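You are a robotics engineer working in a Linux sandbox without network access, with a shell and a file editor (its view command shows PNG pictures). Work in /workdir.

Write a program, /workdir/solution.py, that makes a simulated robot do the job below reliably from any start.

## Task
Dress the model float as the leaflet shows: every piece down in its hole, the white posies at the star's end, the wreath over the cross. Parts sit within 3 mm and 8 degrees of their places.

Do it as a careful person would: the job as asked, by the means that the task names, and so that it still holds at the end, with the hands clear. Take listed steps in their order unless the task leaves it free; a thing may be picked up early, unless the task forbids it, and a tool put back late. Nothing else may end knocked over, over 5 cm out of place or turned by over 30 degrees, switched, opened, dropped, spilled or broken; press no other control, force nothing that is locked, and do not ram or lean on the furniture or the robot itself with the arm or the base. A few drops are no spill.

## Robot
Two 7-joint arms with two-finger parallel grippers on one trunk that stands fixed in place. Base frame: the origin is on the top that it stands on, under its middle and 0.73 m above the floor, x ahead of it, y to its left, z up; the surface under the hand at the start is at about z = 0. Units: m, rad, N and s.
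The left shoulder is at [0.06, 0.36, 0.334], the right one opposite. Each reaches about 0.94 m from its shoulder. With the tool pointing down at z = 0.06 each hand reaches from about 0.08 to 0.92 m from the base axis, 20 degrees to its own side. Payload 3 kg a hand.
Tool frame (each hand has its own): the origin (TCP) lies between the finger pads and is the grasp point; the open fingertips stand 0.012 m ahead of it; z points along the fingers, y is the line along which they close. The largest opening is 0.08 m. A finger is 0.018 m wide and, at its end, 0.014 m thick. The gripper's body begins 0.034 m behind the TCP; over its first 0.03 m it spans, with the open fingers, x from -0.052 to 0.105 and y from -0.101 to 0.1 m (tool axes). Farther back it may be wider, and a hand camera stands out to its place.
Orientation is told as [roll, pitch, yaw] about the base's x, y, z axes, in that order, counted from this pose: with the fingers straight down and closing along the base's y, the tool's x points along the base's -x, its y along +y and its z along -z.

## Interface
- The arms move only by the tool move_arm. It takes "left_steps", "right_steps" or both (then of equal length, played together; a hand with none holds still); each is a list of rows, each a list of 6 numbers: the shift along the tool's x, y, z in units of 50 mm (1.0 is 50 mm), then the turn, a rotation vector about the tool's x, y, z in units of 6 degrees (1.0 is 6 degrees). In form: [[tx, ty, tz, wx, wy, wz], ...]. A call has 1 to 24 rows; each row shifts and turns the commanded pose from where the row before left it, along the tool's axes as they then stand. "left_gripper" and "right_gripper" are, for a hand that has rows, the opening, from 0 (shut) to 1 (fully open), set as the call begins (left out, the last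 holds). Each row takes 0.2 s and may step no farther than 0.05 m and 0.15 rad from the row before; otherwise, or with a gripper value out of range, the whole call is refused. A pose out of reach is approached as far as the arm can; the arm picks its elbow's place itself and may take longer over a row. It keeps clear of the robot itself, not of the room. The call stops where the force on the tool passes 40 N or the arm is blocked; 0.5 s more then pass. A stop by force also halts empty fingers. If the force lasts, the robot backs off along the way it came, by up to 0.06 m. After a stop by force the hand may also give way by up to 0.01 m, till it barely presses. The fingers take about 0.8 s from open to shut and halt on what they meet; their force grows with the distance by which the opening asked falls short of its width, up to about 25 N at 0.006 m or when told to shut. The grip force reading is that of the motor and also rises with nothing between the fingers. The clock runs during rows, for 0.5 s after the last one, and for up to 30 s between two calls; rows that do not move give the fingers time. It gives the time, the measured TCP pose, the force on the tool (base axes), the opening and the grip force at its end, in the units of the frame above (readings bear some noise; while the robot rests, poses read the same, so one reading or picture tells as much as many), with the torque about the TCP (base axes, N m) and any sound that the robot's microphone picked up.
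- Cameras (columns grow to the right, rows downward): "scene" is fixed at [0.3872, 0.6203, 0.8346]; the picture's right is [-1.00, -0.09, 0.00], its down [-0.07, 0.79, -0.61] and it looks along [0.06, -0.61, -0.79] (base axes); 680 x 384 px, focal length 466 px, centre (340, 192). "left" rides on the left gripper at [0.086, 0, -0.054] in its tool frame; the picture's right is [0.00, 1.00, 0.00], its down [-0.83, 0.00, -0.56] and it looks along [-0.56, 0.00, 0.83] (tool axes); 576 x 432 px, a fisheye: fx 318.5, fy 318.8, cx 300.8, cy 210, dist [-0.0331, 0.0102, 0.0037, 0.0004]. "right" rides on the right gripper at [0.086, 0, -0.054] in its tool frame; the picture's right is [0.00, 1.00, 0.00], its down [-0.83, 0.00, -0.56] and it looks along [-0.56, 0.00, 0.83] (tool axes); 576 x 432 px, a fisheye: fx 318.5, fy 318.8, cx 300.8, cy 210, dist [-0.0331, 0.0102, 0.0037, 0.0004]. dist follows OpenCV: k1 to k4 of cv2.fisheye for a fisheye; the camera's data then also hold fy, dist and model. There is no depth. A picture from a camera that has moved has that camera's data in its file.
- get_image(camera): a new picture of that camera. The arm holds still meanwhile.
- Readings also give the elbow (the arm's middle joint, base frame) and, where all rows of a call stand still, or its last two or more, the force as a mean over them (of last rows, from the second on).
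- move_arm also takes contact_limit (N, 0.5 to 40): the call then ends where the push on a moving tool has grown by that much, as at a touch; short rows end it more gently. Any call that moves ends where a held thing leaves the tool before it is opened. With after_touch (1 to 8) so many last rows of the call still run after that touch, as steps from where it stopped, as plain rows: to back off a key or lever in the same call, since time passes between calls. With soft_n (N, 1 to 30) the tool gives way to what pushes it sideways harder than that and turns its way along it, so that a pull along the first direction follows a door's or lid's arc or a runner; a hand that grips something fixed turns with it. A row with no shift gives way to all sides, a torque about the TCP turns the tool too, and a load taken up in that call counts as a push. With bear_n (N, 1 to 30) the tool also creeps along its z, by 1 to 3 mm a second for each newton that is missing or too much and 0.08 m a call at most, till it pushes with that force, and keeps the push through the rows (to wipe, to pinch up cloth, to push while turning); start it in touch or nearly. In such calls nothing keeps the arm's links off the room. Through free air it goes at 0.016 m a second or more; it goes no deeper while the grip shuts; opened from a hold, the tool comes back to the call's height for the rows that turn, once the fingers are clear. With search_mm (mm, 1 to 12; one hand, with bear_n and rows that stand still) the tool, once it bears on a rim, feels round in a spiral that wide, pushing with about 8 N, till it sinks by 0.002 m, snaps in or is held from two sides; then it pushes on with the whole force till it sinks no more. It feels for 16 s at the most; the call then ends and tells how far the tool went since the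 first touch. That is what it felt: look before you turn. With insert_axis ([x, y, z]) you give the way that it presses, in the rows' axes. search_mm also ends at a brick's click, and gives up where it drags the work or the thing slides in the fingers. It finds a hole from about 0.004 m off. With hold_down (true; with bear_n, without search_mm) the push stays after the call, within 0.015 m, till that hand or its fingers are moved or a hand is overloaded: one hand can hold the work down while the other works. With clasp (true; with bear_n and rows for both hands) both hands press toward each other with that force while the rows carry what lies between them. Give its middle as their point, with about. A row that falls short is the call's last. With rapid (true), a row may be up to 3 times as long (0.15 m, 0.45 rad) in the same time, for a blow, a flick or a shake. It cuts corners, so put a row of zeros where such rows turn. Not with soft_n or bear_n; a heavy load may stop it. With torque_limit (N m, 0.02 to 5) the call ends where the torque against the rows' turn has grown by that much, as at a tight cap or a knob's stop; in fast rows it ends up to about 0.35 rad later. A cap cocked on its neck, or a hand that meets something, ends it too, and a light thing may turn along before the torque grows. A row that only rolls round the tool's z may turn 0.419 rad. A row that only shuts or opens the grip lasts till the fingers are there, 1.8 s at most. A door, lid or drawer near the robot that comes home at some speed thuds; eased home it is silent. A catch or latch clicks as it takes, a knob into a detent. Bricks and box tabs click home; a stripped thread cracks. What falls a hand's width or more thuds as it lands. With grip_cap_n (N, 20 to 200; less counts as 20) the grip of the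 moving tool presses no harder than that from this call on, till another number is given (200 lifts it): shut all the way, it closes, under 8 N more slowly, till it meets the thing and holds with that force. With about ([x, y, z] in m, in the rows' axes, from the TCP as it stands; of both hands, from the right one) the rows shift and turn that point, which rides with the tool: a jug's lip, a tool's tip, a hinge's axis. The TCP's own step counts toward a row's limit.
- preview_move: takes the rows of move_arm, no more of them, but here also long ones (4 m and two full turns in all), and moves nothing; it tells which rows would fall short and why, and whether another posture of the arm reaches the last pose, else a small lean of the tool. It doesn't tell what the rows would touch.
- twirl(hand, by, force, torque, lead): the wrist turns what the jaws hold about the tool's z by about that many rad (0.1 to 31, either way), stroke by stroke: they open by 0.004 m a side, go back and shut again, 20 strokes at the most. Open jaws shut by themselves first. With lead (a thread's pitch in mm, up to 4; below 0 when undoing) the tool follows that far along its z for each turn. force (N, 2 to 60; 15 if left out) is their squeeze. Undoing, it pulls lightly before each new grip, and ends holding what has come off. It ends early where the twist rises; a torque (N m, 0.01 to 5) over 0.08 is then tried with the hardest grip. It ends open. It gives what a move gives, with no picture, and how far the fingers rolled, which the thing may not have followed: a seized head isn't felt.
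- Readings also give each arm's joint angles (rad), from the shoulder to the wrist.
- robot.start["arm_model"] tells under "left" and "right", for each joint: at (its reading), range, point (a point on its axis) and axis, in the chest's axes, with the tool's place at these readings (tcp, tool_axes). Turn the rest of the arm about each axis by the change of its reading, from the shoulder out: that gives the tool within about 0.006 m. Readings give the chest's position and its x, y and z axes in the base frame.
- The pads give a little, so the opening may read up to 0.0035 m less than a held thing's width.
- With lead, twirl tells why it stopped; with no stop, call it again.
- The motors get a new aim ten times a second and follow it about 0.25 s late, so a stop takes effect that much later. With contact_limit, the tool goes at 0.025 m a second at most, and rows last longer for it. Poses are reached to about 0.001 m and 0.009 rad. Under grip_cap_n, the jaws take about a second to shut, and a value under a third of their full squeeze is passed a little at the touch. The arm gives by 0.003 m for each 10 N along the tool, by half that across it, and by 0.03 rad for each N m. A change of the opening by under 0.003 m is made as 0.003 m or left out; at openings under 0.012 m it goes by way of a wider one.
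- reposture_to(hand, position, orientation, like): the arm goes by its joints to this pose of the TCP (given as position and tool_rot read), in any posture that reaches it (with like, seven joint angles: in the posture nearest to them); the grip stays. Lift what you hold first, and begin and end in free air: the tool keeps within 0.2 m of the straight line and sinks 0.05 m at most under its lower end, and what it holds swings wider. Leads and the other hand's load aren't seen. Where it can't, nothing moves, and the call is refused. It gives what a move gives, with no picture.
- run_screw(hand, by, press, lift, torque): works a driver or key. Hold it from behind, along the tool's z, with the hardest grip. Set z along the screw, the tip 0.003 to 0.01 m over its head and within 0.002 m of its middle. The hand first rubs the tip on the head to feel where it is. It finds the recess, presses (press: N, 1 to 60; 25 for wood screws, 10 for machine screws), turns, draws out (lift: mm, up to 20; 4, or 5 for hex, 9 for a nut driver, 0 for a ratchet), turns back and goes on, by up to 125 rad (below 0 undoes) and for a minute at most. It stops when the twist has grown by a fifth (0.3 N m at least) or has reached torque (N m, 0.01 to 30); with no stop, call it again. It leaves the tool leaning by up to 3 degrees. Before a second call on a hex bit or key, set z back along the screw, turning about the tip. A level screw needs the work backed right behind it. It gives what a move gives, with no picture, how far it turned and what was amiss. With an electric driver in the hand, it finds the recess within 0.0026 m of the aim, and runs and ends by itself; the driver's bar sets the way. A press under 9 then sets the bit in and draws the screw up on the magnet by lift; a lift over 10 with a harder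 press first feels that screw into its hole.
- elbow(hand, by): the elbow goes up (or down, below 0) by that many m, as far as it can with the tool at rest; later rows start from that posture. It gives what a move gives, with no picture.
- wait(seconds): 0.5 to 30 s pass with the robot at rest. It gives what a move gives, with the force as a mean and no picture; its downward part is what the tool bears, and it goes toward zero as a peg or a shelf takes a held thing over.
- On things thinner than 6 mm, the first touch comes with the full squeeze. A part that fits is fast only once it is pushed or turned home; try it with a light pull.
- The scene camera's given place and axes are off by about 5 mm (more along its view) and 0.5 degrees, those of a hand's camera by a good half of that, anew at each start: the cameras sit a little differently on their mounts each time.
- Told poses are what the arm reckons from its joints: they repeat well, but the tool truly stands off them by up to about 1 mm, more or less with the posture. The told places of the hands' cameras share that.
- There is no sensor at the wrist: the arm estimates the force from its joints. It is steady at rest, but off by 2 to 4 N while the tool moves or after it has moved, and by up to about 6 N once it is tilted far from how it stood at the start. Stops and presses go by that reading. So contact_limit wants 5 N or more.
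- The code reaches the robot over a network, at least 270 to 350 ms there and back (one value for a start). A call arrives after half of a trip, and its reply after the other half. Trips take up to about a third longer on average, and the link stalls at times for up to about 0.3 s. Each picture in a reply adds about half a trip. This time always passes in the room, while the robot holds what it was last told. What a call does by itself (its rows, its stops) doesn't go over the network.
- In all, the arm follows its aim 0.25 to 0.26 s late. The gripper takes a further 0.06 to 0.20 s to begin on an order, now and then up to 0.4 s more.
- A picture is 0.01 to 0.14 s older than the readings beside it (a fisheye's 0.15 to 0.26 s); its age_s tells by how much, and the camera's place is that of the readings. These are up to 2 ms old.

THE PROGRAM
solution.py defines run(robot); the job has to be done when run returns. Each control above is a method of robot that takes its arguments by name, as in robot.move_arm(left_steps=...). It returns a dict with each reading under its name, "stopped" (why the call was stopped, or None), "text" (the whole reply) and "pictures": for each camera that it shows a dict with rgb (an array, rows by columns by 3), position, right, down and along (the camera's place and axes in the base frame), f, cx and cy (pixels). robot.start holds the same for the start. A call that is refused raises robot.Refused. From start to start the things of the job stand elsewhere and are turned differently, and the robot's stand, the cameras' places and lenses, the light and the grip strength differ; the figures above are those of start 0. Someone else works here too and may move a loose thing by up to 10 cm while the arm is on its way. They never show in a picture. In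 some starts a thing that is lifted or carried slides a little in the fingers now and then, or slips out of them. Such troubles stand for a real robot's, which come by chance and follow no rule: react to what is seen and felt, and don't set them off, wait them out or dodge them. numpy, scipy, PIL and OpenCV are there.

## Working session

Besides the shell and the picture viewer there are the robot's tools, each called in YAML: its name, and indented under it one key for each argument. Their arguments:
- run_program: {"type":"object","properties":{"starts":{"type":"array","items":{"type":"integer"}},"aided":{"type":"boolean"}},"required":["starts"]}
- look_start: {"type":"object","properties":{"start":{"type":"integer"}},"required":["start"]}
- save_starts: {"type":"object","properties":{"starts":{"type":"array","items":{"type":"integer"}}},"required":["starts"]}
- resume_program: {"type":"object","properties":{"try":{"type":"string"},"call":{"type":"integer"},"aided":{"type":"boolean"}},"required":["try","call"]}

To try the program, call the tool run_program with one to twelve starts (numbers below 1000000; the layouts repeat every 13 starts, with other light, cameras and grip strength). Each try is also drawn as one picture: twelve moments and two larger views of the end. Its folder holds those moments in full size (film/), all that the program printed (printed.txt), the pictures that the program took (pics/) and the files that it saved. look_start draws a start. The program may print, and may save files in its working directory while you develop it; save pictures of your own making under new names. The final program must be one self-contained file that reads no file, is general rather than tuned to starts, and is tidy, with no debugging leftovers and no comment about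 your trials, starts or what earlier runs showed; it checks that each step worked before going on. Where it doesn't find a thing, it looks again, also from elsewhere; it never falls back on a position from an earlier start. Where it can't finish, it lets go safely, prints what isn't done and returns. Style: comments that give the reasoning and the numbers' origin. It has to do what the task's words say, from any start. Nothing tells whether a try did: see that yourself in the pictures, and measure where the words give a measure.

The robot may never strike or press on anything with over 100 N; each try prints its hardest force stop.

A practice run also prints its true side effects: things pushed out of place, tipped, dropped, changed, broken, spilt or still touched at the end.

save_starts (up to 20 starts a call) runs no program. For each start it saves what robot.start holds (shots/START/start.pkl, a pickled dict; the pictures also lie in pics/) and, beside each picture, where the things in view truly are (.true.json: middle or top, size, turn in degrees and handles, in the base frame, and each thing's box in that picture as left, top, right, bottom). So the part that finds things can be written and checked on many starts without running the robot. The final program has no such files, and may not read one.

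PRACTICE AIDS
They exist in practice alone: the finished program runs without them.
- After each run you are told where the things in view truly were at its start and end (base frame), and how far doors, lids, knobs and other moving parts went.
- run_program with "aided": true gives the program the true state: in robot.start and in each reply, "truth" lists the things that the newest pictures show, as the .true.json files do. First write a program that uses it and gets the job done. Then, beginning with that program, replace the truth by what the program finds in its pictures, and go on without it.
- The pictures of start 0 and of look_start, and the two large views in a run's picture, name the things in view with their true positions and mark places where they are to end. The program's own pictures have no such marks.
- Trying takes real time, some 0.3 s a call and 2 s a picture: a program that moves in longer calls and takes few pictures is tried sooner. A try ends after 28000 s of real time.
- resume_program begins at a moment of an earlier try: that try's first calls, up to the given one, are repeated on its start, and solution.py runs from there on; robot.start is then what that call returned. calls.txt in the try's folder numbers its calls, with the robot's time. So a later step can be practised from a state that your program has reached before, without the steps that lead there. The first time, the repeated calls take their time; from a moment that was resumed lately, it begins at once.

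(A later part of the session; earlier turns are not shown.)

```bash
cd /workdir && cat src/30_seeing.py src/45_clearance.py
```

```text
# ---------------------------------------------------------------- cameras

def gripper_solids(opening):
    """The hand in its tool frame (mm): the robot's data sheet, and side views of one hand by the other."""
    half = opening / MM / 2
    fingers = [box("robot", x, (s * (half + inner), s * (half + outer)), z) for s in (-1, 1)
               for x, inner, outer, z in ((9, 0, 14, (-8, 12)), (10, 4, 22, (-20, -8)), (10.5, 8, 27, (-34, -20)))]
    return fingers + [
        loft("robot", [(-34, 19, 101), (-80, 32, 103), (-108, 32, 103)]),        # palm
        box("robot", (-53, -20), 19, (-92, -48)),                                # the box on its back
        box("robot", (74, 112), 15, (-85, -46)),                                 # camera
        ("robot", np.array([(x, y, z + t) for x, z in ((28, -98), (80, -70)) for y, t in four(7, 8)], float)),  # its stalk
        lathe("robot", [(-150, 80), (-108, 80)], sides=8), lathe("robot", [(-270, 50), (-150, 50)], sides=8)]   # wrist


class View:
    """One picture with its fisheye camera."""

    def __init__(self, picture, mount, tool, opening, robot_parts=()):
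        self.rgb = np.asarray(picture["rgb"])
        axes = np.array([picture["right"], picture["down"], picture["along"]]).T
        self.told = pose(picture["position"], rot(turn_of(axes)))
        self.focal = float(picture["f"]), float(picture["fy"])
        self.middle = float(picture["cx"]), float(picture["cy"])
        self.dist = [float(k) for k in picture["dist"]]
        self.mount, self.tool, self.opening, self.robot_parts = mount, tool, opening, robot_parts
        self.white = None  # the table's colour in this camera
        self.smooth = cv2.GaussianBlur(self.rgb.astype(np.float32), (0, 0), 0.6)

    @property
    def camera(self):
        """The told pose, set right by what is known of the mount's error."""
        return self.told @ self.mount

    @property
    def eye(self):
        return self.camera[:3, 3]

    def bend(self, theta):
        t2, k = theta * theta, self.dist
        return 1 + t2 * (k[0] + t2 * (k[1] + t2 * (k[2] + t2 * k[3])))

    def project(self, points):
        camera = self.camera
        return np.stack(self.image_of(*np.moveaxis((points - camera[:3, 3]) @ camera[:3, :3], -1, 0)), -1)

    def image_of(self, x, y, z):
        """Column and row of a point given in the camera's axes."""
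        r = np.sqrt(x * x + y * y) + 1e-12
        theta = np.minimum(np.arctan2(r, z), 1.4)
        scale = theta * self.bend(theta) / r
        return x * scale * self.focal[0] + self.middle[0], y * scale * self.focal[1] + self.middle[1]

    def slopes(self, points):
        """Pixels per metre of a point's movement along each base axis: n x 2 x 3."""
        moved = self.project(points[:, None] + np.eye(3) * 1e-5)
        return np.swapaxes(moved - self.project(points)[:, None], 1, 2) / 1e-5

    def rays(self, pixels):
        m = (pixels - self.middle) / self.focal
        theta = reach = np.hypot(m[..., 0], m[..., 1]) + 1e-12
        for _ in range(4):
            theta = reach / self.bend(theta)
        local = np.concatenate([m * (np.sin(theta) / reach)[..., None], np.cos(theta)[..., None]], -1)
        return local @ self.camera[:3, :3].T

    def inside(self, pixels, border=3):
        return ((pixels > border) & (pixels < np.array(self.rgb.shape[1::-1]) - 1 - border)).all(-1)

    def behind_hand(self, rays, margin):
        """How far the rays go till they meet this camera's own fingers or palm, grown by the margin."""
        origin, rays = spot(inv(self.tool), self.eye), (rays @ self.tool[:3, :3]).astype(np.float32) + 1e-9
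        depth = np.full(len(rays), np.inf)
        for _, corners in gripper_solids(self.opening)[:6] + [box("robot", 21, 103, (-60, -35))]:
            a = (corners.min(0) * MM - margin - origin).astype(np.float32) / rays
            b = (corners.max(0) * MM + margin - origin).astype(np.float32) / rays
            enter, leave = np.minimum(a, b).max(1), np.maximum(a, b).min(1)
            depth = np.where((enter < leave) & (enter > 0), np.minimum(depth, enter), depth)
        return depth


# ---------------------------------------------------------------- fitting outlines

class Thing:
    def __init__(self, kind, model, T):
        self.kind, self.model, self.T = kind, model, T

    @property
    def centre(self):
        return spot(self.T, self.model.centre)


def outline(view, model, T, others, step):
    """Points (model frame) where the picture must show an edge, and the edge's normal in the picture."""
    eye = view.eye
    a, b, n1, n2 = np.swapaxes(model.edges, 0, 1)
    to_eye = spot(inv(T), eye) - a
    front1, front2 = (n1 * to_eye).sum(1) > 0, (n2 * to_eye).sum(1) > 0
    drawn = (front1 != front2) | (front1 & ((n1 * n2).sum(1) < 0.75))
    a, b = a[drawn], b[drawn]
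    length = np.linalg.norm(view.project(carry(T, a)) - view.project(carry(T, b)), axis=1)
    count = np.where(length > 0.7, np.ceil(np.minimum(length, 600) / step), 0).astype(int)
    edge = np.repeat(np.arange(len(a)), count)
    share = (np.arange(len(edge)) - np.repeat(np.cumsum(count) - count, count) + 0.5) / count[edge]
    points = a[edge] + (b - a)[edge] * share[:, None]
    pixels = view.project(carry(T, points))
    along = unit(view.project(carry(T, points + unit(b - a)[edge] * 1e-4)) - pixels)
    keep = view.inside(pixels, 5)
    points, pixels, normals = points[keep], pixels[keep], along[keep, ::-1] * (1, -1)
    # An edge shows where the two sides of it differ and nothing lies in front of it.
    reach = np.linalg.norm(carry(T, points) - eye, axis=1)
    rays = view.rays(np.vstack([pixels - 0.6 * normals, pixels + 0.6 * normals]))
    depth, material = (v.reshape(2, -1) for v in model.cast(T, eye, rays))
    far = np.minimum(depth, 9)
    keep = (material[0] != material[1]) | (np.abs(far[0] - far[1]) > 5 * MM)
    keep &= (far.max(0) > 0.99 * reach - MM) & (far.min(0) < 1.01 * reach + MM)
    normals = normals * np.where(far[0] <= far[1], 1, -1)[:, None]
    points, pixels, normals, reach = points[keep], pixels[keep], normals[keep], reach[keep]
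    rays = view.rays(np.vstack([pixels - 2 * normals, pixels + 2 * normals]))
    cover = view.behind_hand(rays, 1.2 * MM)
    for other in [*others, *view.robot_parts]:
        cover = np.minimum(cover, other.model.cast(other.T, eye, rays)[0] + 3 * MM)
    keep = cover.reshape(2, -1).min(0) > reach
    cell = np.unique(np.floor(pixels[keep] / (0.6 * step)), axis=0, return_index=True)[1]
    return points[keep][cell], normals[keep][cell]


def find_edges(view, pixels, normals, spread):
    """The offset along each normal to the likeliest colour step, and how clear that step is (0 to 1)."""
    offsets = np.arange(-2 * spread - 2.5, 2 * spread + 2.6, 0.5)
    along = normals[:, ::-1] * (1, -1)
    line = pixels[:, None] + normals[:, None] * offsets[:, None]
    colour = sum(cv2.remap(view.smooth, (line + side * along[:, None]).astype(np.float32), None, cv2.INTER_CUBIC,
                           borderMode=cv2.BORDER_REPLICATE) for side in (-1, 0, 1)) / 3
    step = np.linalg.norm(colour[:, 2:] - colour[:, :-2], axis=2)
    before, here, after = step[:, :-2], step[:, 1:-1], step[:, 2:]
    # A step of 10 grey levels a pixel stands well over the grain; stronger ones aren't better.
    clear = here ** 2 / (here ** 2 + 10.0 ** 2)
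    merit = clear * here ** 0.3 * np.exp(-0.5 * (offsets[2:-2] / spread) ** 2) * ((here >= before) & (here > after))
    at = np.arange(len(pixels)), merit.argmax(1)
    peak = 0.25 * (after - before)[at] / np.maximum((2 * here - before - after)[at], 1e-6)
    return offsets[2:-2][at[1]] + np.clip(peak, -0.25, 0.25), clear[at] * (merit[at] > 0)


def edge_equations(view, points, normals, spread):
    """For outline points in the base frame: pixel misses, their weights, and their slopes with a shift."""
    miss, clear = find_edges(view, view.project(points), normals, spread)
    slope = np.einsum("ni,nij->nj", normals, view.slopes(points))
    # Errors along one outline go together, so a view counts as some 40 points of half a pixel.
    return miss, clear * min(1.0, 40 / len(points)) / 0.5 ** 2, slope


def solve_robustly(rows, miss, weight, prior, offset, spread):
    """The step that best removes the misses, with far-off ones discounted, and its covariance."""
    step = np.zeros(len(prior))
    for scale in (2.0, 1.0, 0.6, 0.6):
        w = weight / (1 + ((miss - rows @ step) / (scale * spread)) ** 2) ** 2
        information = rows.T @ (rows * w[:, None]) + np.diag(prior ** -2.0)
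        step = np.linalg.solve(information, rows.T @ (w * miss) - offset / prior ** 2)
    return step, np.linalg.inv(information)


class Fit:
    """The pose at which a model's outline best matches the views.

    The model may leave T by about `slack`: three shifts and three turns in `frame`.
    `support` is the share of the outline that lies on an edge in the pictures.
    """

    def __init__(self, model, T, views, slack, frame=None, others=(), spreads=(4, 2, 1.2, 1)):
        frame = pose(spot(T, model.centre)) if frame is None else frame
        slack, moved = np.asarray(slack, float), np.zeros(6)
        self.T, self.support, self.count, self.covariance = T, 0.0, 0, np.diag(slack ** 2)
        step = 3 if model.radius < 0.1 else 7
        for spread in spreads:
            parts = []
            for view in views:
                points, normals = outline(view, model, self.T, others, step)
                if len(points) >= 8:
                    points = carry(self.T, points)
                    miss, weight, slope = edge_equations(view, points, normals, spread)
                    lever = np.cross(points - spot(frame, moved[:3]), slope)
                    parts.append((np.hstack([slope @ frame[:3, :3], lever @ frame[:3, :3]]), miss, weight,
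                                  weight / weight.max(initial=1e-9)))
            if not parts:
                self.support, self.count = 0.0, 0
                return
            rows, miss, weight, clear = (np.concatenate(part) for part in zip(*parts))
            change, self.covariance = solve_robustly(rows, miss, weight, slack, moved, spread)
            moved = moved + change
            self.T = frame @ pose(moved[:3], rot(moved[3:])) @ inv(frame) @ T
            self.support = float(np.mean(clear * np.exp(-0.5 * (miss - rows @ change) ** 2)))
            self.count, self.moved = len(miss), moved


def calibrate(thing, views, mount, others=()):
    """Find a camera's mount error (changed in place) together with the pose of a thing on the table."""
    prior = np.array([4 * MM] * 3 + [0.5 * DEG] * 3 + [0.1, 0.1, 0.3])
    for spread in (6, 4, 3, 2, 1.5, 1, 1):
        parts = []
        for view in views:
            points, normals = outline(view, thing.model, thing.T, others, 5)
            if len(points) >= 30:
                points, axes = carry(thing.T, points), view.camera[:3, :3]
                miss, weight, slope = edge_equations(view, points, normals, spread)
                yaw = np.cross(points - thing.T[:3, 3], slope)[:, 2:]
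                parts.append((np.hstack([-slope @ axes, -np.cross(points - view.eye, slope) @ axes, slope[:, :2], yaw]),
                              miss, weight * 4))
        rows, miss, weight = (np.concatenate(part) for part in zip(*parts))
        offset = np.r_[mount[:3, 3], turn_of(mount[:3, :3]), 0, 0, 0]
        change, covariance = solve_robustly(rows, miss, weight, prior, offset, spread)
        mount[:] = mount @ pose(change[:3], rot(change[3:6]))
        thing.T = pose(thing.T[:3, 3] + (*change[6:8], 0), rot(UP * change[8]) @ thing.T[:3, :3])
    return np.sqrt(np.diag(covariance))


# ---------------------------------------------------------------- keeping clear

class Heights:
    """The height of everything over a square of the table.

    A hand that is clear of it can come straight down, and go straight up again.
    """

    def __init__(self, things, middle, half, cell):
        self.corner, self.cell, self.grown = np.asarray(middle[:2]) - half, cell, {}
        self.map = np.zeros((int(2 * half / cell),) * 2, np.float32)
        for thing in things:
            corners = (carry(thing.T, thing.model.corners)[:, :2] - self.corner) / cell
            low, high = (np.clip(v, 0, len(self.map)).astype(int) for v in (corners.min(0), corners.max(0) + 2))
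            cells = np.mgrid[low[0]:high[0], low[1]:high[1]].reshape(2, -1).T
            for part in np.array_split(cells, 1 + len(cells) * len(thing.model.planes) // 1000000):
                at = tuple(part.T)
                self.map[at] = np.maximum(self.map[at], thing.model.tops(thing.T, self.corner + part * cell))

    def room(self, points, margin):
        """How high the points stand over all that lies within the margin of them sideways."""
        reach = int(round(margin / self.cell))
        if reach not in self.grown:
            x, y = np.mgrid[-reach:reach + 1, -reach:reach + 1]
            self.grown[reach] = cv2.dilate(self.map, (np.hypot(x, y) <= reach + 0.3).astype(np.uint8))
        cells = np.clip((points[..., :2] - self.corner) / self.cell + 0.5, 0, len(self.map) - 1).astype(np.int32)
        return points[..., 2] - self.grown[reach][cells[..., 0], cells[..., 1]]


def spread_over(solid, spacing):
    """Points on a convex solid's edges and faces, about `spacing` mm apart."""
    hull, points = ConvexHull(solid[1]), []
    for a, b, c in hull.points[hull.simplices]:
        n = int(max(np.linalg.norm(b - a), np.linalg.norm(c - a), np.linalg.norm(c - b)) / spacing * 2) + 1
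        i, j = np.triu_indices(n + 1)
        points.append(a + np.outer(i, b - a) / n + np.outer(n - j, c - a) / n)
    points = np.vstack(points)
    points = points[np.argsort(-np.linalg.norm(points - hull.points.mean(0), axis=1))]
    return points[np.unique(np.floor(points / spacing + 0.5), axis=0, return_index=True)[1]] * MM


# Points on the hand: close together near the fingertips, wider apart farther back.
FINGER = np.vstack([spread_over(solid, 3) for solid in gripper_solids(0)[3:6]])
BODY = np.vstack([spread_over(solid, spacing) for solid, spacing in zip(gripper_solids(0)[6:], (6, 5, 6, 5, 16, 25))])
BODY = BODY[(BODY[:, 2] > -70 * MM) | (np.arange(len(BODY)) % 3 == 0)]
ROUGH_HAND = np.vstack([spread_over(solid, 22) for solid in gripper_solids(OPEN)])
OPEN_HAND = Model(gripper_solids(OPEN), spacing=None)
MARGINS = np.array([1, 2, 3, 4.5, 6, 9]) * MM


def fingers(opening):
    side = FINGER + (0, opening / 2, 0)
    return np.vstack([side, side * (1, -1, 1)])


def clearance(heights, tools, opening):
    """For each tool pose, the widest of MARGINS that the hand keeps from everything, or 0.

    Fingertips may come within a millimetre of what is under them: heights are the best known sizes.
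    """
    kept, alive = np.zeros(len(tools)), np.arange(len(tools))
    for points in (BODY[::9], fingers(opening)[::5]):
        alive = alive[heights.room(carry(tools[alive], points), MARGINS[0]).min(1) > 0]
    for part in np.array_split(alive, 1 + len(alive) // 100):
        body, tips = (carry(tools[part], points).astype(np.float32) for points in (BODY, fingers(opening)))
        for margin in MARGINS:
            clear = heights.room(body, margin).min(1) > min(margin, 6 * MM)
            clear &= heights.room(tips, margin).min(1) > MM
            part, body, tips = part[clear], body[clear], tips[clear]
            kept[part] = margin
    return kept
```

```bash
cd /workdir && cat src/47_finding.py src/50_arms.py
```

```text
# ---------------------------------------------------------------- finding things by colour and shape

TINT_LOW, TINT_STEP, TINT_COUNT = np.array([-0.2, -1.8, -2.6]), np.array([0.015, 0.025, 0.2]), (114, 96, 18)
HALF_SIZE = np.stack(np.meshgrid(np.arange(288), np.arange(216)), -1).reshape(-1, 2) * 2.0


def likelihoods():
    """For each material and each tint, the logarithm of that tint's likelihood."""
    tint = np.indices(TINT_COUNT, np.float32).reshape(3, -1).T * np.float32(TINT_STEP) + np.float32(TINT_LOW)
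    table = {}
    for name, (*mean, s_red, s_blue, s_light, red_blue, red_light, blue_light) in COLOURS.items():
        red, blue, light = (tint - np.float32(mean)).T
        far = (((red - red_blue * blue - red_light * light) / s_red) ** 2
               + ((blue - blue_light * light) / s_blue) ** 2 + (light / s_light) ** 2)
        # Student's t with 6 degrees of freedom: its tails take in glints and deep shade.
        table[name] = 0.07 / (s_red * s_blue * s_light) * (1 + far / 6) ** -4.5
    table["anything"] = np.mean(list(table.values()), axis=0)
    table["skirt"] = np.maximum(table["skirt"], table["band"] / 2)  # it has a gilt fringe
    table["paper"] = table["robot"] = np.maximum(table["white"], table["anything"])
    # The floor of 0.05 lets a pixel that fits nothing, as on an edge, count for nothing.
    return np.log(np.array([table[name] for name in MATERIAL]) + 0.05).astype(np.float32)


LIKELIHOOD = likelihoods()


def tints(view, white):
    light = np.log(view.smooth[::2, ::2].reshape(-1, 3) * (150 / white) + 8)  # the 8 tames the grain in the dark
    return np.stack([light[:, 0] - light[:, 1], light[:, 2] - light[:, 1], light.mean(1) - np.log(158)], 1)


def table_colour(views):
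    """The table is the least red of the large surfaces; its colour takes the camera's cast out."""
    rgb = np.vstack([view.smooth[::6, ::6].reshape(-1, 3) for view in views])
    rgb = rgb[rgb.min(1) > 40]
    hue = np.log(rgb[:, [0, 2]] / rgb[:, [1]])
    alike = hue[:, 0] < np.percentile(hue[:, 0], 15)
    for _ in range(3):
        alike = np.linalg.norm(hue - np.median(hue[alike], axis=0), axis=1) < 0.04
    return np.exp(np.insert(np.median(hue[alike], axis=0), 1, 0)) * np.median(rgb[alike, 1])


class Backdrop:
    """A view at half size, with how far off and how likely each pixel is by the things known so far."""

    def __init__(self, view, table=None, things=()):
        self.view, self.rays = view, view.rays(HALF_SIZE).astype(np.float32)
        steps = np.clip((tints(view, view.white) - TINT_LOW) / TINT_STEP + 0.5, 0, np.array(TINT_COUNT) - 1)
        self.tint = np.ravel_multi_index(steps.astype(int).T, TINT_COUNT).astype(np.int32)
        self.depth = view.eye[2] / np.maximum(-self.rays[:, 2], 0.05)
        self.known = LIKELIHOOD[MATERIAL["anything"], self.tint]
        if table is not None:
            on_table = table.holds(view.eye + self.rays * self.depth[:, None], 4 * MM)
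            beyond = np.max([LIKELIHOOD[MATERIAL[name], self.tint] for name in ("table", "floor", "robot")], axis=0)
            self.known = np.where(on_table, LIKELIHOOD[MATERIAL["table"], self.tint], beyond)
        self.depth = np.minimum(self.depth, view.behind_hand(self.rays, 1.5 * MM))
        self.depth[np.linalg.norm(HALF_SIZE - view.middle, axis=1) > 325] = 0  # outside the lens's circle
        for thing in [*view.robot_parts, *things]:
            self.paint(thing)

    def paint(self, thing):
        depth, material = thing.model.cast(thing.T, self.view.eye, self.rays)
        front = depth < self.depth
        self.depth[front], self.known[front] = depth[front], LIKELIHOOD[material[front], self.tint[front]]

    def with_things(self, things):
        more = copy.copy(self)
        more.depth, more.known = self.depth.copy(), self.known.copy()
        for thing in things:
            more.paint(thing)
        return more

    def gain(self, x, y, z, materials, behind):
        """For points in the camera's axes: by how much their materials explain the picture better, and if they show."""
        column, row = (np.rint(v / 2).astype(np.int32) for v in self.view.image_of(x, y, z))
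        pixel = np.clip(row, 0, 215) * 288 + np.clip(column, 0, 287)
        shows = (pixel == row * 288 + column) & (column < 288) & (np.sqrt(x * x + y * y + z * z) < self.depth[pixel] + behind)
        return np.clip(LIKELIHOOD[materials, self.tint[pixel]] - self.known[pixel], -3, 3) * shows, shows

    def gain_at(self, points, materials, behind):
        return self.gain(*carry(inv(self.view.camera), points).T, materials, behind)


def judge(backdrops, model, poses):
    """For each pose: the gain summed over the skin that shows, and how many whole views that skin comes to."""
    total, area, views = np.zeros((3, len(poses)))
    for backdrop in backdrops:
        T = (inv(backdrop.view.camera) @ poses).astype(np.float32)
        shown = model.shown[((spot(inv(T), (0, 0, 0)) - model.centre) @ SIDES.T).argmax(1)]
        points = T[:, :3, :3] @ model.skin.T.astype(np.float32) + T[:, :3, 3:]
        gain, shows = backdrop.gain(*np.swapaxes(points, 0, 1), model.skin_materials, 3 * MM)
        total += (gain * shown).sum(1)
        area += (shows * shown).sum(1)
        views += (shows * shown).sum(1) / shown.sum(1)
    return total, total / np.maximum(area, 1e-9), views


def climb(backdrops, model, poses, spread, rounds=5):
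    """The best pose near the best of these, by ever smaller random changes (three shifts, three turns)."""
    random, best = np.random.default_rng(0), poses[:0]
    best_total = np.zeros(0)
    for shrink in 0.65 ** np.arange(rounds + 1):
        totals = np.r_[best_total, judge(backdrops, model, poses)[0]]
        order = np.argsort(-totals)[:6]
        best, best_total = np.concatenate([best, poses])[order], totals[order]
        poses = best[random.integers(len(best), size=60)]
        change = random.normal(size=(60, 6)) * spread * shrink
        centres = spot(poses, model.centre)
        poses = pose(centres + change[:, :3], rot(change[:, 3:])) @ shifted(poses, -centres)
    return best[0]


def facing(backdrops, point, count):
    """The views that show a point largest."""
    seeing = [b for b in backdrops if b.view.inside(b.view.project(point), -20)]
    return sorted(seeing, key=lambda b: np.linalg.norm(b.view.eye - point))[:count]


class Table:
    """The table top's outline: the convex hull of the largest patch that has its colour in the views."""

    def __init__(self, backdrops):
        cells = np.moveaxis(np.mgrid[-0.3:1.1:0.01, -0.9:0.9:0.01, 0:1], 0, -1)[:, :, 0]
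        gain = sum(b.gain_at(cells.reshape(-1, 3), MATERIAL["table"], MM)[0] for b in backdrops)
        green = cv2.morphologyEx((gain.reshape(cells.shape[:2]) > 1).astype(np.uint8), cv2.MORPH_OPEN, np.ones((2, 2)))
        _, patches, sizes, _ = cv2.connectedComponentsWithStats(cv2.dilate(green, np.ones((9, 9))))
        largest = (patches == 1 + sizes[1:, cv2.CC_STAT_AREA].argmax()) & (green > 0)
        self.sides = ConvexHull(cells[largest][:, :2]).equations

    def holds(self, points, margin=0.0):
        return (points[..., :2] @ self.sides[:, :2].T + self.sides[:, 2]).max(-1) < -margin


def find_fixture(backdrops, kind, model):
    """The best place for a large thing that stands flat on the table, anywhere in front of the robot."""
    x, y, yaw = np.mgrid[0.1:0.85:0.05, -0.5:0.51:0.05, 0:360:24].reshape(3, -1)
    poses = pose(np.stack([x, y, 0 * x], 1), rot(np.outer(yaw * DEG, UP)))
    totals = np.concatenate([judge(backdrops, model, part)[0] for part in np.array_split(poses, 8)])
    T = climb(backdrops, model, poses[np.argsort(-totals)[:12]], (0.02, 0.02, 0, 0, 0, 0.15), rounds=7)
    return Thing(kind, model, T) if judge(backdrops, model, T[None])[1][0] > 0.5 else None


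# The materials that give each kind of piece away.
TELLTALES = {"red": ["mound"], "pink": ["pink posy"], "wax": ["taper"], "amber": ["lantern"], "walnut": ["cross"],
             "white": ["white posy", "lantern", "cross"], "gold": ["candlestick", "knocker", "wreath"]}


def unexplained(backdrops, material, allowed):
    """Places where the views agree on a material that the known things don't account for."""
    index, cell, points = MATERIAL[material], 6 * MM, [np.zeros((0, 3))]
    for b in backdrops:
        odd = (LIKELIHOOD[index, b.tint] - b.known > 2.5).astype(np.uint8).reshape(216, 288)
        odd = np.flatnonzero(cv2.erode(odd, np.ones((2, 2))).ravel() * (b.depth > 0.1) * (b.rays[:, 2] < -0.3))
        odd = odd[::1 + len(odd) // 400]
        back = np.arange(0.004, 0.13, cell) / -b.rays[odd, 2:]
        points.append((b.view.eye + b.rays[odd, None] * (b.depth[odd, None] - back)[..., None]).reshape(-1, 3))
    points = np.unique(np.round(np.vstack(points) / cell).astype(int) + 500 @ np.eye(1, dtype=int), axis=0)
    return points

# ---------------------------------------------------------------- arms

class Trouble(Exception):
    """A step didn't go as planned; the message says how."""


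class Arm:
    """One arm with its hand and camera. Both arms share `readings`, the newest reply."""

    # An elbow-up posture with the wrist in the middle of its range, and how much each joint is drawn to it.
    REST = np.array([0, 0, 0, 2.1, 0, 1.1, -0.785])
    PULL = np.array([0.1, 0.2, 0.5, 0.2, 0.5, 0.3, 0.0])

    def __init__(self, robot, side, readings):
        self.robot, self.side, self.readings = robot, side, readings
        self.sign = 1 if side == "left" else -1
        model = robot.start["arm_model"][side]
        chest = pose(readings["chest position"], np.array(readings["chest axes"]).T)
        self.at, self.range = np.array(model["at"]), np.array(model["range"])
        self.points, self.axes = carry(chest, np.array(model["point"])), unit(np.array(model["axis"]) @ chest[:3, :3].T)
        self.tool_at = chest @ pose(model["tcp"], rot(turn_of(np.array(model["tool_axes"]).T)))
        self.aim = self.tool      # rows count from the commanded pose, not from the measured one
        self.mount = np.eye(4)    # the error of the camera's told place
        self.white = None         # the table's colour in this camera
        self.load = None          # the piece in the fingers, posed in the tool frame
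        self.other = None

    def reading(self, name):
        return np.array(self.readings[f"{self.side}_{name}"])

    @property
    def tool(self):
        return pose(self.reading("position"), Rotation.from_euler("xyz", self.reading("tool_rot")).as_matrix() @ FINGERS_DOWN)

    @property
    def joints(self):
        return self.reading("joint angles")

    @property
    def width(self):
        return float(self.reading("width"))

    def forward(self, q):
        """For n postures: the tool's poses, and the points and directions of the joints' axes."""
        R, t, points, axes = np.eye(3), np.zeros((len(q), 3)), [], []
        for point, axis, change in zip(self.points, self.axes, (q - self.at).T[:, :, None, None]):
            points.append(R @ point + t)
            axes.append(R @ axis + 0 * t)
            cross = np.cross(np.eye(3), axis)
            R = R @ (np.eye(3) + np.sin(change) * cross + (1 - np.cos(change)) * (cross @ cross))
            t = points[-1] - R @ point
        return pose(t, R) @ self.tool_at, np.stack(points, 1), np.stack(axes, 1)

    def solve(self, tools, near=None, rounds=30):
        """Postures for these tool poses, and how far each stays from a joint's end (below 0: out of reach)."""
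        if near is None:
            q = np.tile(self.REST, (len(tools), 1))
            out = spot(tools, (0, 0, -0.2)) - self.points[0]
            q[:, 0] = -np.arctan2(out[:, 1], out[:, 0])
            q[:, 6] += self.twist(self.forward(q)[0], tools)
        else:
            q = np.array(np.broadcast_to(near, (len(tools), 7)))
        low, high = self.range[:, 0] + 0.05, self.range[:, 1] - 0.05
        for left in range(rounds, -1, -1):
            now, points, axes = self.forward(q)
            # A radian counts as 0.3 m; the damping keeps the steps small near a stretched or folded arm.
            miss = np.hstack([tools[:, :3, 3] - now[:, :3, 3], 0.3 * turn_of(tools[:, :3, :3] @ np.swapaxes(now[:, :3, :3], 1, 2))])
            if left == 0:
                break
            slopes = np.concatenate([np.cross(axes, now[:, None, :3, 3] - points), 0.3 * axes], 2)
            drift = (self.REST - q) * self.PULL * (0.3 if left > 6 else 0)
            wanted = miss - np.einsum("nij,ni->nj", slopes, drift)
            step = drift + (slopes @ np.linalg.solve(np.swapaxes(slopes, 1, 2) @ slopes + 5e-4 * np.eye(6), wanted[..., None]))[..., 0]
            q = q + step / np.maximum(1, np.abs(step).max(1) / 0.4)[:, None]
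            q[:, :6] = np.clip(q[:, :6], low[:6], high[:6])
        if near is None:
            q[:, 6] = (q[:, 6] - self.REST[6] + np.pi) % (2 * np.pi) - np.pi + self.REST[6]
        spare = np.minimum(q - self.range[:, 0], self.range[:, 1] - q).min(1)
        return q, np.where(np.linalg.norm(miss, axis=1) < 1.5 * MM, spare, -1.0)

    @staticmethod
    def twist(now, tools):
        """The last joint's turn that best brings the tool's x axis round to where it is wanted."""
        x = np.einsum("nij,ni->nj", swing(now[:, :3, 2], tools[:, :3, 2]) @ now[:, :3, :3], tools[:, :3, 0])
        return -np.arctan2(x[:, 1], x[:, 0])

    def balls(self, q):
        """Centres of balls, 0.075 m in radius, that cover the arm from its upper link to the wrist."""
        tools, points, _ = self.forward(q)
        chain = [points[:, 2], points[:, 3], points[:, 4], spot(tools, (0, 0, -0.22))]
        return np.stack([a + (b - a) * share for a, b, count in zip(chain, chain[1:], (1, 7, 2))
                         for share in np.arange(count) / count], 1)

    def order(self, control, **arguments):
        try:
            self.readings.update(getattr(self.robot, control)(**arguments))
        except self.robot.Refused as refusal:
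            raise Trouble(f"the {self.side} arm's order was refused: {refusal}")
        return self.readings["stopped"]

    def rows(self, goals, step):
        """Rows that lead the commanded pose through the goals, each with the pose that it ends at."""
        rows, at = [], self.aim
        for goal in goals:
            whole, start = inv(at) @ goal, at
            count = int(max(np.linalg.norm(whole[:3, 3]) / step, np.linalg.norm(turn_of(whole[:3, :3])) / 0.14)) + 1
            for k in range(1, count + 1):
                end = between(start, goal, k / count)
                change, at = inv(at) @ end, end
                rows.append((np.r_[change[:3, 3] / (50 * MM), turn_of(change[:3, :3]) / (6 * DEG)].tolist(), end))
        return rows

    def follow(self, goals, step=0.045, opening=None, **options):
        """Move straight from goal to goal. Gives why the arm was stopped, or None."""
        rows = self.rows(goals, step)
        if opening is not None:
            options[self.side + "_gripper"] = float(np.clip(opening / OPEN, 0, 1))
        for first in range(0, len(rows), 24):
            part = rows[first:first + 24]
            stopped = self.order("move_arm", **{self.side + "_steps": [row for row, _ in part]}, **options)
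            self.aim = part[-1][1]
            if stopped or not self.is_at(self.aim, 4 * MM):
                self.aim = self.tool
                return stopped or "it fell short of its aim"
        return None

    def is_at(self, goal, within):
        miss = inv(goal) @ self.tool
        return np.linalg.norm(miss[:3, 3]) < within and np.linalg.norm(turn_of(miss[:3, :3])) < within / 0.12

    def corrected(self, goal):
        """The aim that brings the tool to the goal, if it lags as it does now."""
        return goal @ inv(self.tool) @ self.aim

    def grip(self, opening):
        self.follow([self.aim], opening=opening)

    def look(self):
        view = View(self.robot.get_image(camera=self.side)["pictures"][self.side], self.mount, self.tool, self.width)
        return view
```

```bash
cd /workdir && cat src/60_plans.py dev/hook.py dev/r1.py dev/util.py
```

```text
# ---------------------------------------------------------------- paths

def arm_is_clear(arm, q, heights):
    """For n postures: whether the arm's links keep off the things on the table and the trunk's post."""
    return heights.room(arm.balls(q), 0.07).min(1) > 0.06


def gap_between(arm, q, other_q):
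    """For n postures of both arms: the least distance between them, roughly."""
    tools, others = arm.forward(q)[0], arm.other.forward(other_q)[0]
    mine, theirs = arm.balls(q), arm.other.balls(other_q)
    gaps = [np.linalg.norm(mine[:, :, None] - theirs[:, None], axis=-1).min((1, 2)) - 0.15,
            OPEN_HAND.distance(carry(inv(others), mine)).min(1) - 0.075,
            OPEN_HAND.distance(carry(inv(tools), theirs)).min(1) - 0.075,
            OPEN_HAND.distance(carry(inv(others) @ tools, ROUGH_HAND[::3])).min(1)]
    return np.min(gaps, axis=0)


def bulk(arm):
    """Points on the hand and on what it holds, in the tool frame."""
    return ROUGH_HAND if arm.load is None else np.vstack([ROUGH_HAND, carry(arm.load.T, arm.load.model.cloud[::5])])


def find_path(arm, goal, heights):
    """Tool poses that lead to the goal: straight up, across at the lowest safe height, straight down.

    The way across is that of the joints turning evenly, so the arm can follow it.
    """
    start, points = arm.aim, bulk(arm)
    levels = min(start[2, 3], goal[2, 3]) + np.array([0, 0.03, 0.06, 0.1, 0.14, 0.18, 0.23, 0.28, 0.34])
    ups, downs = (shifted(T, np.outer(np.maximum(levels - T[2, 3], 0), UP)) for T in (start, goal))
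    q_ups, spare_up = arm.solve(ups, near=arm.joints, rounds=6)
    q_downs, spare_down = arm.solve(downs, near=arm.solve(goal[None])[0], rounds=12)
    for bend in (0, 1):
        for k in np.flatnonzero((spare_up > 0) & (spare_down > 0)):
            # If the even way is barred, try one that swings out through the arm's home.
            middle = (q_ups[k] + q_downs[k]) / 2
            middle[:6] += bend * (arm.solve(home(arm)[None])[0][0] - middle)[:6]
            count = int(np.abs(q_ups[k] - middle).max() / 0.1) + 2
            q = np.vstack([np.linspace(q_ups[k], middle, count), np.linspace(middle, q_downs[k], count)[1:]])
            tools = arm.forward(q)[0]
            if (heights.room(carry(tools, points), 0.025).min() > 0.015 and arm_is_clear(arm, q, heights).all()
                    and gap_between(arm, q, arm.other.joints[None]).min() > 0.02):
                return [ups[k], *tools[1:-1], downs[k], goal]
    return None


def home(arm):
    """Where an arm waits: high on its own side, out of the other's way."""
    return pose((0.42, 0.46 * arm.sign, 0.36), FINGERS_DOWN)


# ---------------------------------------------------------------- grips

class Site:
    """A place for the pads: the TCP's height on the piece's axis, the width there, and the way the fingers close.

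    `across` is "x" or "y" of the piece, "round" for any way round the axis, or "z" for end to end.
    """

    def __init__(self, role, height, width, across):
        self.role, self.height, self.width, self.across = role, height * MM, width * MM, across


# A piece can be pushed home by its "head". From its "foot" the other hand can take its head.
# Held by any other site, it can at least be laid down where there is more room.
SITES = {
    "mound": [Site("head", 14, 53, "round")],
    "knocker": [Site("head", 20, 12, "y"), Site("foot", -2, 42, "x"), Site("other", 8.5, 41, "z")],
    "candlestick": [Site("head", 31, 18, "round"), Site("foot", 1.5, 23.5, "round"), Site("other", 14, 52, "z")],
    "white posy": [Site("head", 45, 29, "round"), Site("foot", 17, 22.5, "round"), Site("other", 24, 72, "z")],
    "lantern": [Site("head", 50, 26.5, "round"), Site("foot", 23, 24, "round"), Site("foot", 1.5, 23.5, "round")],
    "taper": [Site("head", 34, 12, "round"), Site("foot", 0, 12, "round")],
    "cross": [Site("head", 106, 13, "x"), Site("head", 100, 12, "y"), Site("foot", 15, 12, "x")],
    "wreath": [Site("head", 14, 40, "round")],
}
SITES["pink posy"] = SITES["white posy"]
FINGER_GAP = 3.5 * MM  # on each side of a piece; its place is known to a millimetre or so


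def grips_at(kind, site, turn_step, pitches):
    """Tool poses in the piece's frame. At pitch 0 the fingers point along the axis, from the head to the pin."""
    if site.across == "z":
        frames = [rot(UP * a) @ rot((s * np.pi / 2, 0, 0)) for a in np.arange(0, 360, turn_step) * DEG for s in (-1, 1)]
        pitches = [0]
    else:
        turns = {"round": np.arange(0, 360, turn_step), "y": (0, 180), "x": (90, 270)}[site.across]
        frames = [rot(UP * a * DEG) @ FINGERS_DOWN for a in turns]
    pitched = pose((0, 0, site.height), np.array(frames)[None] @ rot(np.outer(pitches, (0, DEG, 0)))[:, None])
    # The piece must not touch the palm, nor the fingers while they stand open.
    hand = Model(gripper_solids(min(site.width + 2 * FINGER_GAP, OPEN)), spacing=None)
    fits = hand.distance(carry(inv(pitched[:, 0]), MODELS[kind].cloud)).min(1) > 1.5 * MM
    return pitched[fits].reshape(-1, 4, 4)


def ahead(T, by):
    """The pose moved along the fingers."""
    return T @ pose((0, 0, by))


def plan_handover(giver, heights):
    """Poses for both hands at which the other one can take the held piece by its head."""
    taker, load, random = giver.other, giver.load, np.random.default_rng(1)
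    site = SITES[load.kind][0]
    grips = load.T @ grips_at(load.kind, site, 15, [0, -12, 12])
    hand = Model(gripper_solids(giver.width + 2 * FINGER_GAP), spacing=None)
    points = np.vstack([fingers(site.width + 2 * FINGER_GAP)[::4], BODY[::4]])
    gaps = np.min([hand.distance(carry(ahead(grips, -back), points)).min(1) for back in (0, 0.03, 0.06)], axis=0)
    grips = grips[gaps >= min(gaps.max(), 6 * MM) - 0.1 * MM]
    if gaps.max() < 3 * MM:
        return None
    # Draw places between the arms, with the piece's head leaning to the taker.
    n = 500
    lean = rot(UP * (taker.sign * np.pi / 2 + random.uniform(-1.6, 1.6, (n, 1)))) @ rot(np.outer(random.uniform(0, 1, n), (0, 1, 0)))
    pieces = pose(random.uniform((0.36, -0.1, 0.2), (0.56, 0.1, 0.36), (n, 3)), lean @ rot(UP * random.uniform(-np.pi, np.pi, (n, 1))))
    gives = pieces @ inv(load.T)
    gives = gives[(gives[:, 2, 2] < 0) & (gives[:, 1, 2] * taker.sign > 0.2)]
    gives = np.repeat(gives, 4, axis=0)
    takes = gives @ grips[random.integers(len(grips), size=len(gives))]
    low = np.minimum(heights.room(carry(gives, bulk(giver)), 0.025).min(1), heights.room(carry(takes, ROUGH_HAND), 0.025).min(1))
    gives, takes = gives[low > 0.03], takes[low > 0.03]
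    (q_give, spare_give), (q_take, spare_take) = giver.solve(gives), taker.solve(takes)
    spare = np.min([spare_give, spare_take, giver.solve(ahead(gives, -0.08), q_give, 6)[1],
                    taker.solve(ahead(takes, -0.1), q_take, 6)[1]], axis=0)
    links = np.linalg.norm(giver.balls(q_give)[:, :, None] - taker.balls(q_take)[:, None], axis=-1).min((1, 2))
    good = (spare > 0.15) & (links > 0.22) & arm_is_clear(giver, q_give, heights) & arm_is_clear(taker, q_take, heights)
    strain = ((q_give - giver.REST) ** 2 + (q_take - taker.REST) ** 2) @ (giver.PULL + 0.03)
    merit = np.minimum(spare, 0.5) - 0.2 * strain - takes[:, 2, 3]
    return [(gives[k], takes[k]) for k in np.argsort(-merit) if good[k]][:6]

# ---- dev hook
import pickle as _pk, time as _tm
np.set_printoptions(precision=2,suppress=True,linewidth=220)
_log=open('log.txt','w',buffering=1)
def log(*a): print(*a,file=_log)
_order=Arm.order; _look=Arm.look; _N=[0,0]
def _o(self,control,**k):
    t=_tm.time(); _N[0]+=1; st=_order(self,control,**k); r=self.readings
    rows=k.get(self.side+'_steps',[]); opt={a.replace(self.side+'_',''):(round(b,3) if isinstance(b,float) else b) for a,b in k.items() if not a.endswith('_steps') and a not in('like','position','orientation','hand')}
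    log(f"  [{_N[0]}] t{r['t']:.0f} {self.side[0]} {control[:4]} n{len(rows)}",opt or '',(self.tool[:3,3]*1e3).round(1),'q',self.joints.round(1),'F',self.reading('force'),'w%.1f'%(self.width*1e3),st or '')
    return st
def _l(self,*a,**k):
    _N[0]+=1; _N[1]+=1; r=self.robot.get_image
    class P:
        def get_image(s,**kw):
            x=r(**kw); p=dict(x['pictures'][self.side]); p['reading']={a:b for a,b in self.readings.items() if a not in('pictures','truth','arm_model','text')}; p['truth']=x.get('truth'); p['mount']=self.mount.copy(); p['side']=self.side
            p['load']=None if self.load is None else (self.load.kind,self.load.T)
            q=dict(p); q['rgb']=cv2.imencode('.png',np.asarray(p['rgb']))[1]; _pk.dump(q,open('v%03d.pkl'%_N[1],'wb')); return x
    keep=self.robot; self.robot=P()
    try: v=_look(self,*a,**k)
    finally: self.robot=keep
    v.name='v%03d'%_N[1]; log(f'  [{_N[0]}] look',self.side,v.name); return v
Arm.order=_o; Arm.look=_l
KIND={'gilt candlestick':'candlestick','little lantern':'lantern','brass knocker':'knocker','white posy':'white posy','pink posy':'pink posy','little taper':'taper','wooden cross':'cross','yellow wreath':'wreath'}
def run(robot):
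    rd=dict(robot.start); L,R=Arm(robot,'left',rd),Arm(robot,'right',rd); L.other,R.other=R,L
    TT={}
    def see(t):
        for x in t or []: TT[(x['name'],tuple(np.round(x['centre'],2)))]=x
    see(rd['truth'])
    for a in (L,R): a.follow([home(a)])
    see(robot.get_image(camera='scene')['truth']); see(robot.get_image(camera='right')['truth'])
    things=[Thing('stand',STAND,np.eye(4)),Thing('leaflet',LEAFLET,flat_pose(.3,-.185,0,135*DEG)),Thing('b',BOARD,flat_pose(.601,-.184,0,135*DEG)),Thing('b',BOARD,flat_pose(.24,.175,0,135*DEG))]
    for t in TT.values():
        if t['name']=='model float': things.append(Thing('float',FLOAT,flat_pose(*t['centre'][:2],0,t['yaw']*DEG))); continue
        m=MODELS[KIND[t['name']]]; A=rot(UP*t['yaw']*DEG)@rot((t['tilt']*DEG,0,0)); things.append(Thing(KIND[t['name']],m,pose(t['centre']-A@m.centre,A)))
    lying=[t for t in things if t.T[2,2]<.2 and t.T[0,3]>.5]; log([(t.kind,t.centre) for t in lying])
    def go(a,T,H,**k):
        t=_tm.process_time(); p=find_path(a,T,H); log('path',p and len(p),'%.2fs'%(_tm.process_time()-t),'planned q',a.solve(T[None])[0].round(1)); st=a.follow(p,**k); log('   st',st,(a.tool[:3,3]-T[:3,3])*1e3); assert not st
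    done=set()
    for piece in lying:
        if piece.kind in done: continue
        others=[t for t in things if t is not piece]; t0=_tm.process_time()
        H=Heights(things,(.4,0),.8,.005); Hl=Heights(others,piece.centre,.24,.001)
        site=SITES[piece.kind][1]; op=site.width+2*FINGER_GAP
        G=grips_at(piece.kind,site,7.5,[-120,-105,-90,-75,-60,60,75,90,105,120]); T=piece.T@G; k=T[:,2,2]<-.75; G,T=G[k],T[k]
        T=shifted(T,np.outer(np.maximum(0,.0015-carry(T,fingers(op))[...,2].min(1)),UP))
        c=clearance(Hl,T,op); sp=R.solve(T)[1]; cam=(T[:,:3,0]@piece.T[:3,2])
        m=np.minimum(c,.004)*500-T[:,2,2]*8-cam*.3-9*(sp<.2)-9*(c==0); k=m.argmax(); log(piece.kind,'clear',c[k],sp[k],T[k][:3,2],cam[k],'%.2fs'%(_tm.process_time()-t0))
        if c[k]==0: continue
        done.add(piece.kind); T=T[k]
        go(R,raised(ahead(T,-.025),.09),H,opening=op); R.look()
        log(R.follow([R.corrected(ahead(T,-.025)),R.corrected(T)],contact_limit=6)); R.grip(0); R.look(); R.load=Thing(piece.kind,piece.model,inv(R.tool)@piece.T)
        things.remove(piece); H=Heights(things,(.4,0),.8,.005)
        R.follow([raised(R.aim,.04)],step=.01); R.look(); t0=_tm.process_time()
        plans=plan_handover(R,H); log('handover',len(plans),'%.2fs'%(_tm.process_time()-t0)); g,t=plans[0]; log(g,'\n',t)
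        go(R,g,H); R.look(); s2=SITES[piece.kind][0]
        t=R.tool@inv(g)@t
        go(L,ahead(t,-.09),H,opening=s2.width+2*FINGER_GAP+.004); L.look(); R.look()
        log(robot.preview_move(left_steps=[r for r,_ in L.rows([t],.01)])['text'][:400])
        log(L.follow([L.corrected(t)],contact_limit=6)); L.look(); R.look(); L.grip(0); L.look(); L.load=Thing(piece.kind,piece.model,inv(L.tool)@R.tool@R.load.T)
        R.grip(op+.004); R.load=None; log(R.follow([ahead(R.aim,-.08)],step=.02)); L.look(); R.look()
        go(R,home(R),H)
        F=[x for x in things if x.kind=='float'][0].T
        hole={'candlestick':(34,72,108),'lantern':(83,127,80),'knocker':(0,-127,80),'white posy':(83,-46,80),'pink posy':(83,46,80)}[piece.kind]
        c=F@pose(np.array(hole)*MM,rot(UP*np.arange(0,360,180 if piece.kind=='knocker' else 30)[:,None]*DEG))@inv(L.load.T); sp=L.solve(c)[1]; c=c[sp.argmax()]
        go(L,raised(c,.05),H); L.follow([L.corrected(raised(c,.02))]); L.look()
        log(L.follow([L.corrected(raised(c,-.002))],step=.004,contact_limit=6),(L.tool[:3,3]-c[:3,3])*1e3)
        if L.tool[2,3]-c[2,3]>.004: L.order('move_arm',left_steps=[[0]*6]*3,bear_n=8,search_mm=4); log(rd['text'][-300:],(L.tool[:3,3]-c[:3,3])*1e3); L.aim=L.tool
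        L.look(); L.grip(s2.width+.008); L.load=None; L.follow([raised(L.aim,.07)],step=.02); L.look()
        things.append(Thing(piece.kind,piece.model,F@pose(np.array(hole)*MM))); H=Heights(things,(.4,0),.8,.005)
        go(L,home(L),H)
from lib import *
import pickle,glob,time,json
np.set_printoptions(precision=2,suppress=True,linewidth=200)
def load(f): return pickle.load(open(f,'rb'))
def toolpose(r,h): return pose(r[h+'_position'],Rotation.from_euler('xyz',r[h+'_tool_rot']).as_matrix()@FINGERS_DOWN)
def mkview(f,h,mount):
    p=load(f); v=View(p,mount,toolpose(p['reading'],h),p['reading'][h+'_width']); v.name=f.split('/')[-1][:-4]; v.p=p; return v
def draw(view,things,S=3,crop=None,others=True):
    im=cv2.resize(view.rgb[:,:,::-1],None,fx=S,fy=S,interpolation=cv2.INTER_CUBIC)
    for t in things:
        P,N=outline(view,t.model,t.T,[o for o in things if o is not t] if others else [],3 if t.model.radius<.1 else 6)
        for u in view.project(carry(t.T,P)): cv2.circle(im,tuple(int(x) for x in ((u+.5)*S-.5)*16),16,(255,0,0) if t.model.radius<.1 else (255,0,255),-1,cv2.LINE_AA,4)
    if crop is not None:
        c,w,h=crop; u=((view.project(np.array(c))+.5)*S).astype(int); im=cv2.copyMakeBorder(im,h,h,w,w,0); u=np.clip(u,0,np.array(im.shape[1::-1])-[2*w,2*h]); im=im[u[1]+h//2:u[1]+h//2+h,u[0]+w//2:u[0]+w//2+w]
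    return im
def sheet(ims,cols,out='pics/a.png'):
    H=max(i.shape[0] for i in ims);W=max(i.shape[1] for i in ims)
    o=np.zeros((H*((len(ims)+cols-1)//cols),W*cols,3),np.uint8)
    for k,i in enumerate(ims): o[H*(k//cols):H*(k//cols)+i.shape[0],W*(k%cols):W*(k%cols)+i.shape[1]]=i
    cv2.imwrite(out,o)
SURV={int(d.split('start')[1]):d for d in sorted(glob.glob('runs/007_*')+glob.glob('runs/008_*'))}
def truth(s):
    T={}
    for c in ('scene','left','right'):
        for t in json.load(open(f'shots/{s}/pics/000_{c}.true.json'))['things']: T[(t['name'],tuple(t['centre']))]=t
    return list(T.values())
def yaw(T): return np.degrees(np.arctan2(T[1,0],T[0,0]))
def ortho(view,T,model,z0,z1,half,S=8):
    # picture of the plane through the axis, facing the camera
    e=spot(inv(T),view.eye); u=unit(np.cross([0,0,1],e))
    zz=np.arange(z1,z0,-1/S); xx=np.arange(-half,half,1/S)
    P=(xx[None,:,None]*u+zz[:,None,None]*UP)*MM
    px=view.project(carry(T,P.reshape(-1,3))).reshape(len(zz),len(xx),2).astype(np.float32)
    im=cv2.remap(view.rgb[:,:,::-1],px,None,cv2.INTER_CUBIC)
    pts,_=outline(view,model,T,[],1)
    n=np.cross(u,UP); t=(0-e@n)/((pts-e)@n); Q=(e+(pts-e)*t[:,None])/MM
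    for q in Q: cv2.circle(im,(int((q@u+half)*S),int((z1-q[2])*S)),1,(255,0,0),-1)
    for z in range(int(z0)//10*10+10,int(z1),10):
        y=int((z1-z)*S); cv2.line(im,(0,y),(12,y),(0,255,255),1); cv2.putText(im,str(z),(12,y+4),0,.4,(0,255,255),1)
    for x in range(-half//5*5,half,5): X=int((x+half)*S); cv2.line(im,(X,0),(X,10 if x%10 else 20),(0,255,255),1)
    return im
def surv(s,hands=('right','left')):
    C=load('dev/cal.pkl')[s]
    return [mkview(f,h,C[h][0]) for h in hands for f in sorted(glob.glob(f'{SURV[s]}/{h[0]}?.pkl'))],C[hands[0]][1]
def orthophoto(v,z,x0,x1,y0,y1,S):
    xs=np.arange(x1,x0,-1e-3/S); ys=np.arange(y1,y0,-1e-3/S)
    P=np.stack([*np.meshgrid(xs,ys,indexing='ij'),np.full((len(xs),len(ys)),z)],-1)
    return cv2.remap(v.rgb[:,:,::-1],v.project(P).astype(np.float32),None,cv2.INTER_CUBIC)
def plan(v,T,z,hx,hy,S=3,grid=20):
    xs=np.arange(-hx,hx,1/S); ys=np.arange(hy,-hy,-1/S)
    X,Y=np.meshgrid(xs,ys); P=np.stack([X,Y,np.full(X.shape,z)],-1)*MM
    im=cv2.remap(v.rgb[:,:,::-1],v.project(carry(T,P.reshape(-1,3))).reshape(*X.shape,2).astype(np.float32),None,cv2.INTER_CUBIC)
    for x in range(-(hx//grid)*grid,hx,grid):
        cv2.putText(im,str(x),(int((x+hx)*S)-8,12),0,.35,(0,255,255))
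        for y in range(-(hy//grid)*grid,hy,grid): cv2.circle(im,(int((x+hx)*S),int((hy-y)*S)),1,(255,255,0),-1)
    for y in range(-(hy//grid)*grid,hy,grid): cv2.putText(im,str(y),(0,int((hy-y)*S)+4),0,.35,(0,255,255))
    return im
def rv(run,n):
    p=load(f'runs/{run}/v%03d.pkl'%n); p['rgb']=cv2.imdecode(p['rgb'],1); h=p['side']
    v=View(p,p['mount'],toolpose(p['reading'],h),p['reading'][h+'_width']); v.p=p; v.name='v%03d'%n; v.side=h; return v
def label(im,t): im=np.ascontiguousarray(im); cv2.putText(im,t,(4,16),0,.55,(0,255,255),2); return im
def show(run,ns,cols=4,S=.75): sheet([label(cv2.resize(rv(run,n).rgb[:,:,::-1],None,fx=S,fy=S),str(n)) for n in ns],cols)
KIND={'gilt candlestick':'candlestick','little lantern':'lantern','brass knocker':'knocker','white posy':'white posy','pink posy':'pink posy','little taper':'taper','wooden cross':'cross','yellow wreath':'wreath'}
def tthing(t):
    if t['name']=='model float': return Thing('float',FLOAT,flat_pose(*t['centre'][:2],0,t['yaw']*DEG))
    m=MODELS[KIND[t['name']]]; A=rot(UP*t['yaw']*DEG)@rot((t['tilt']*DEG,0,0)); return Thing(KIND[t['name']],m,pose(t['centre']-A@m.centre,A))
```

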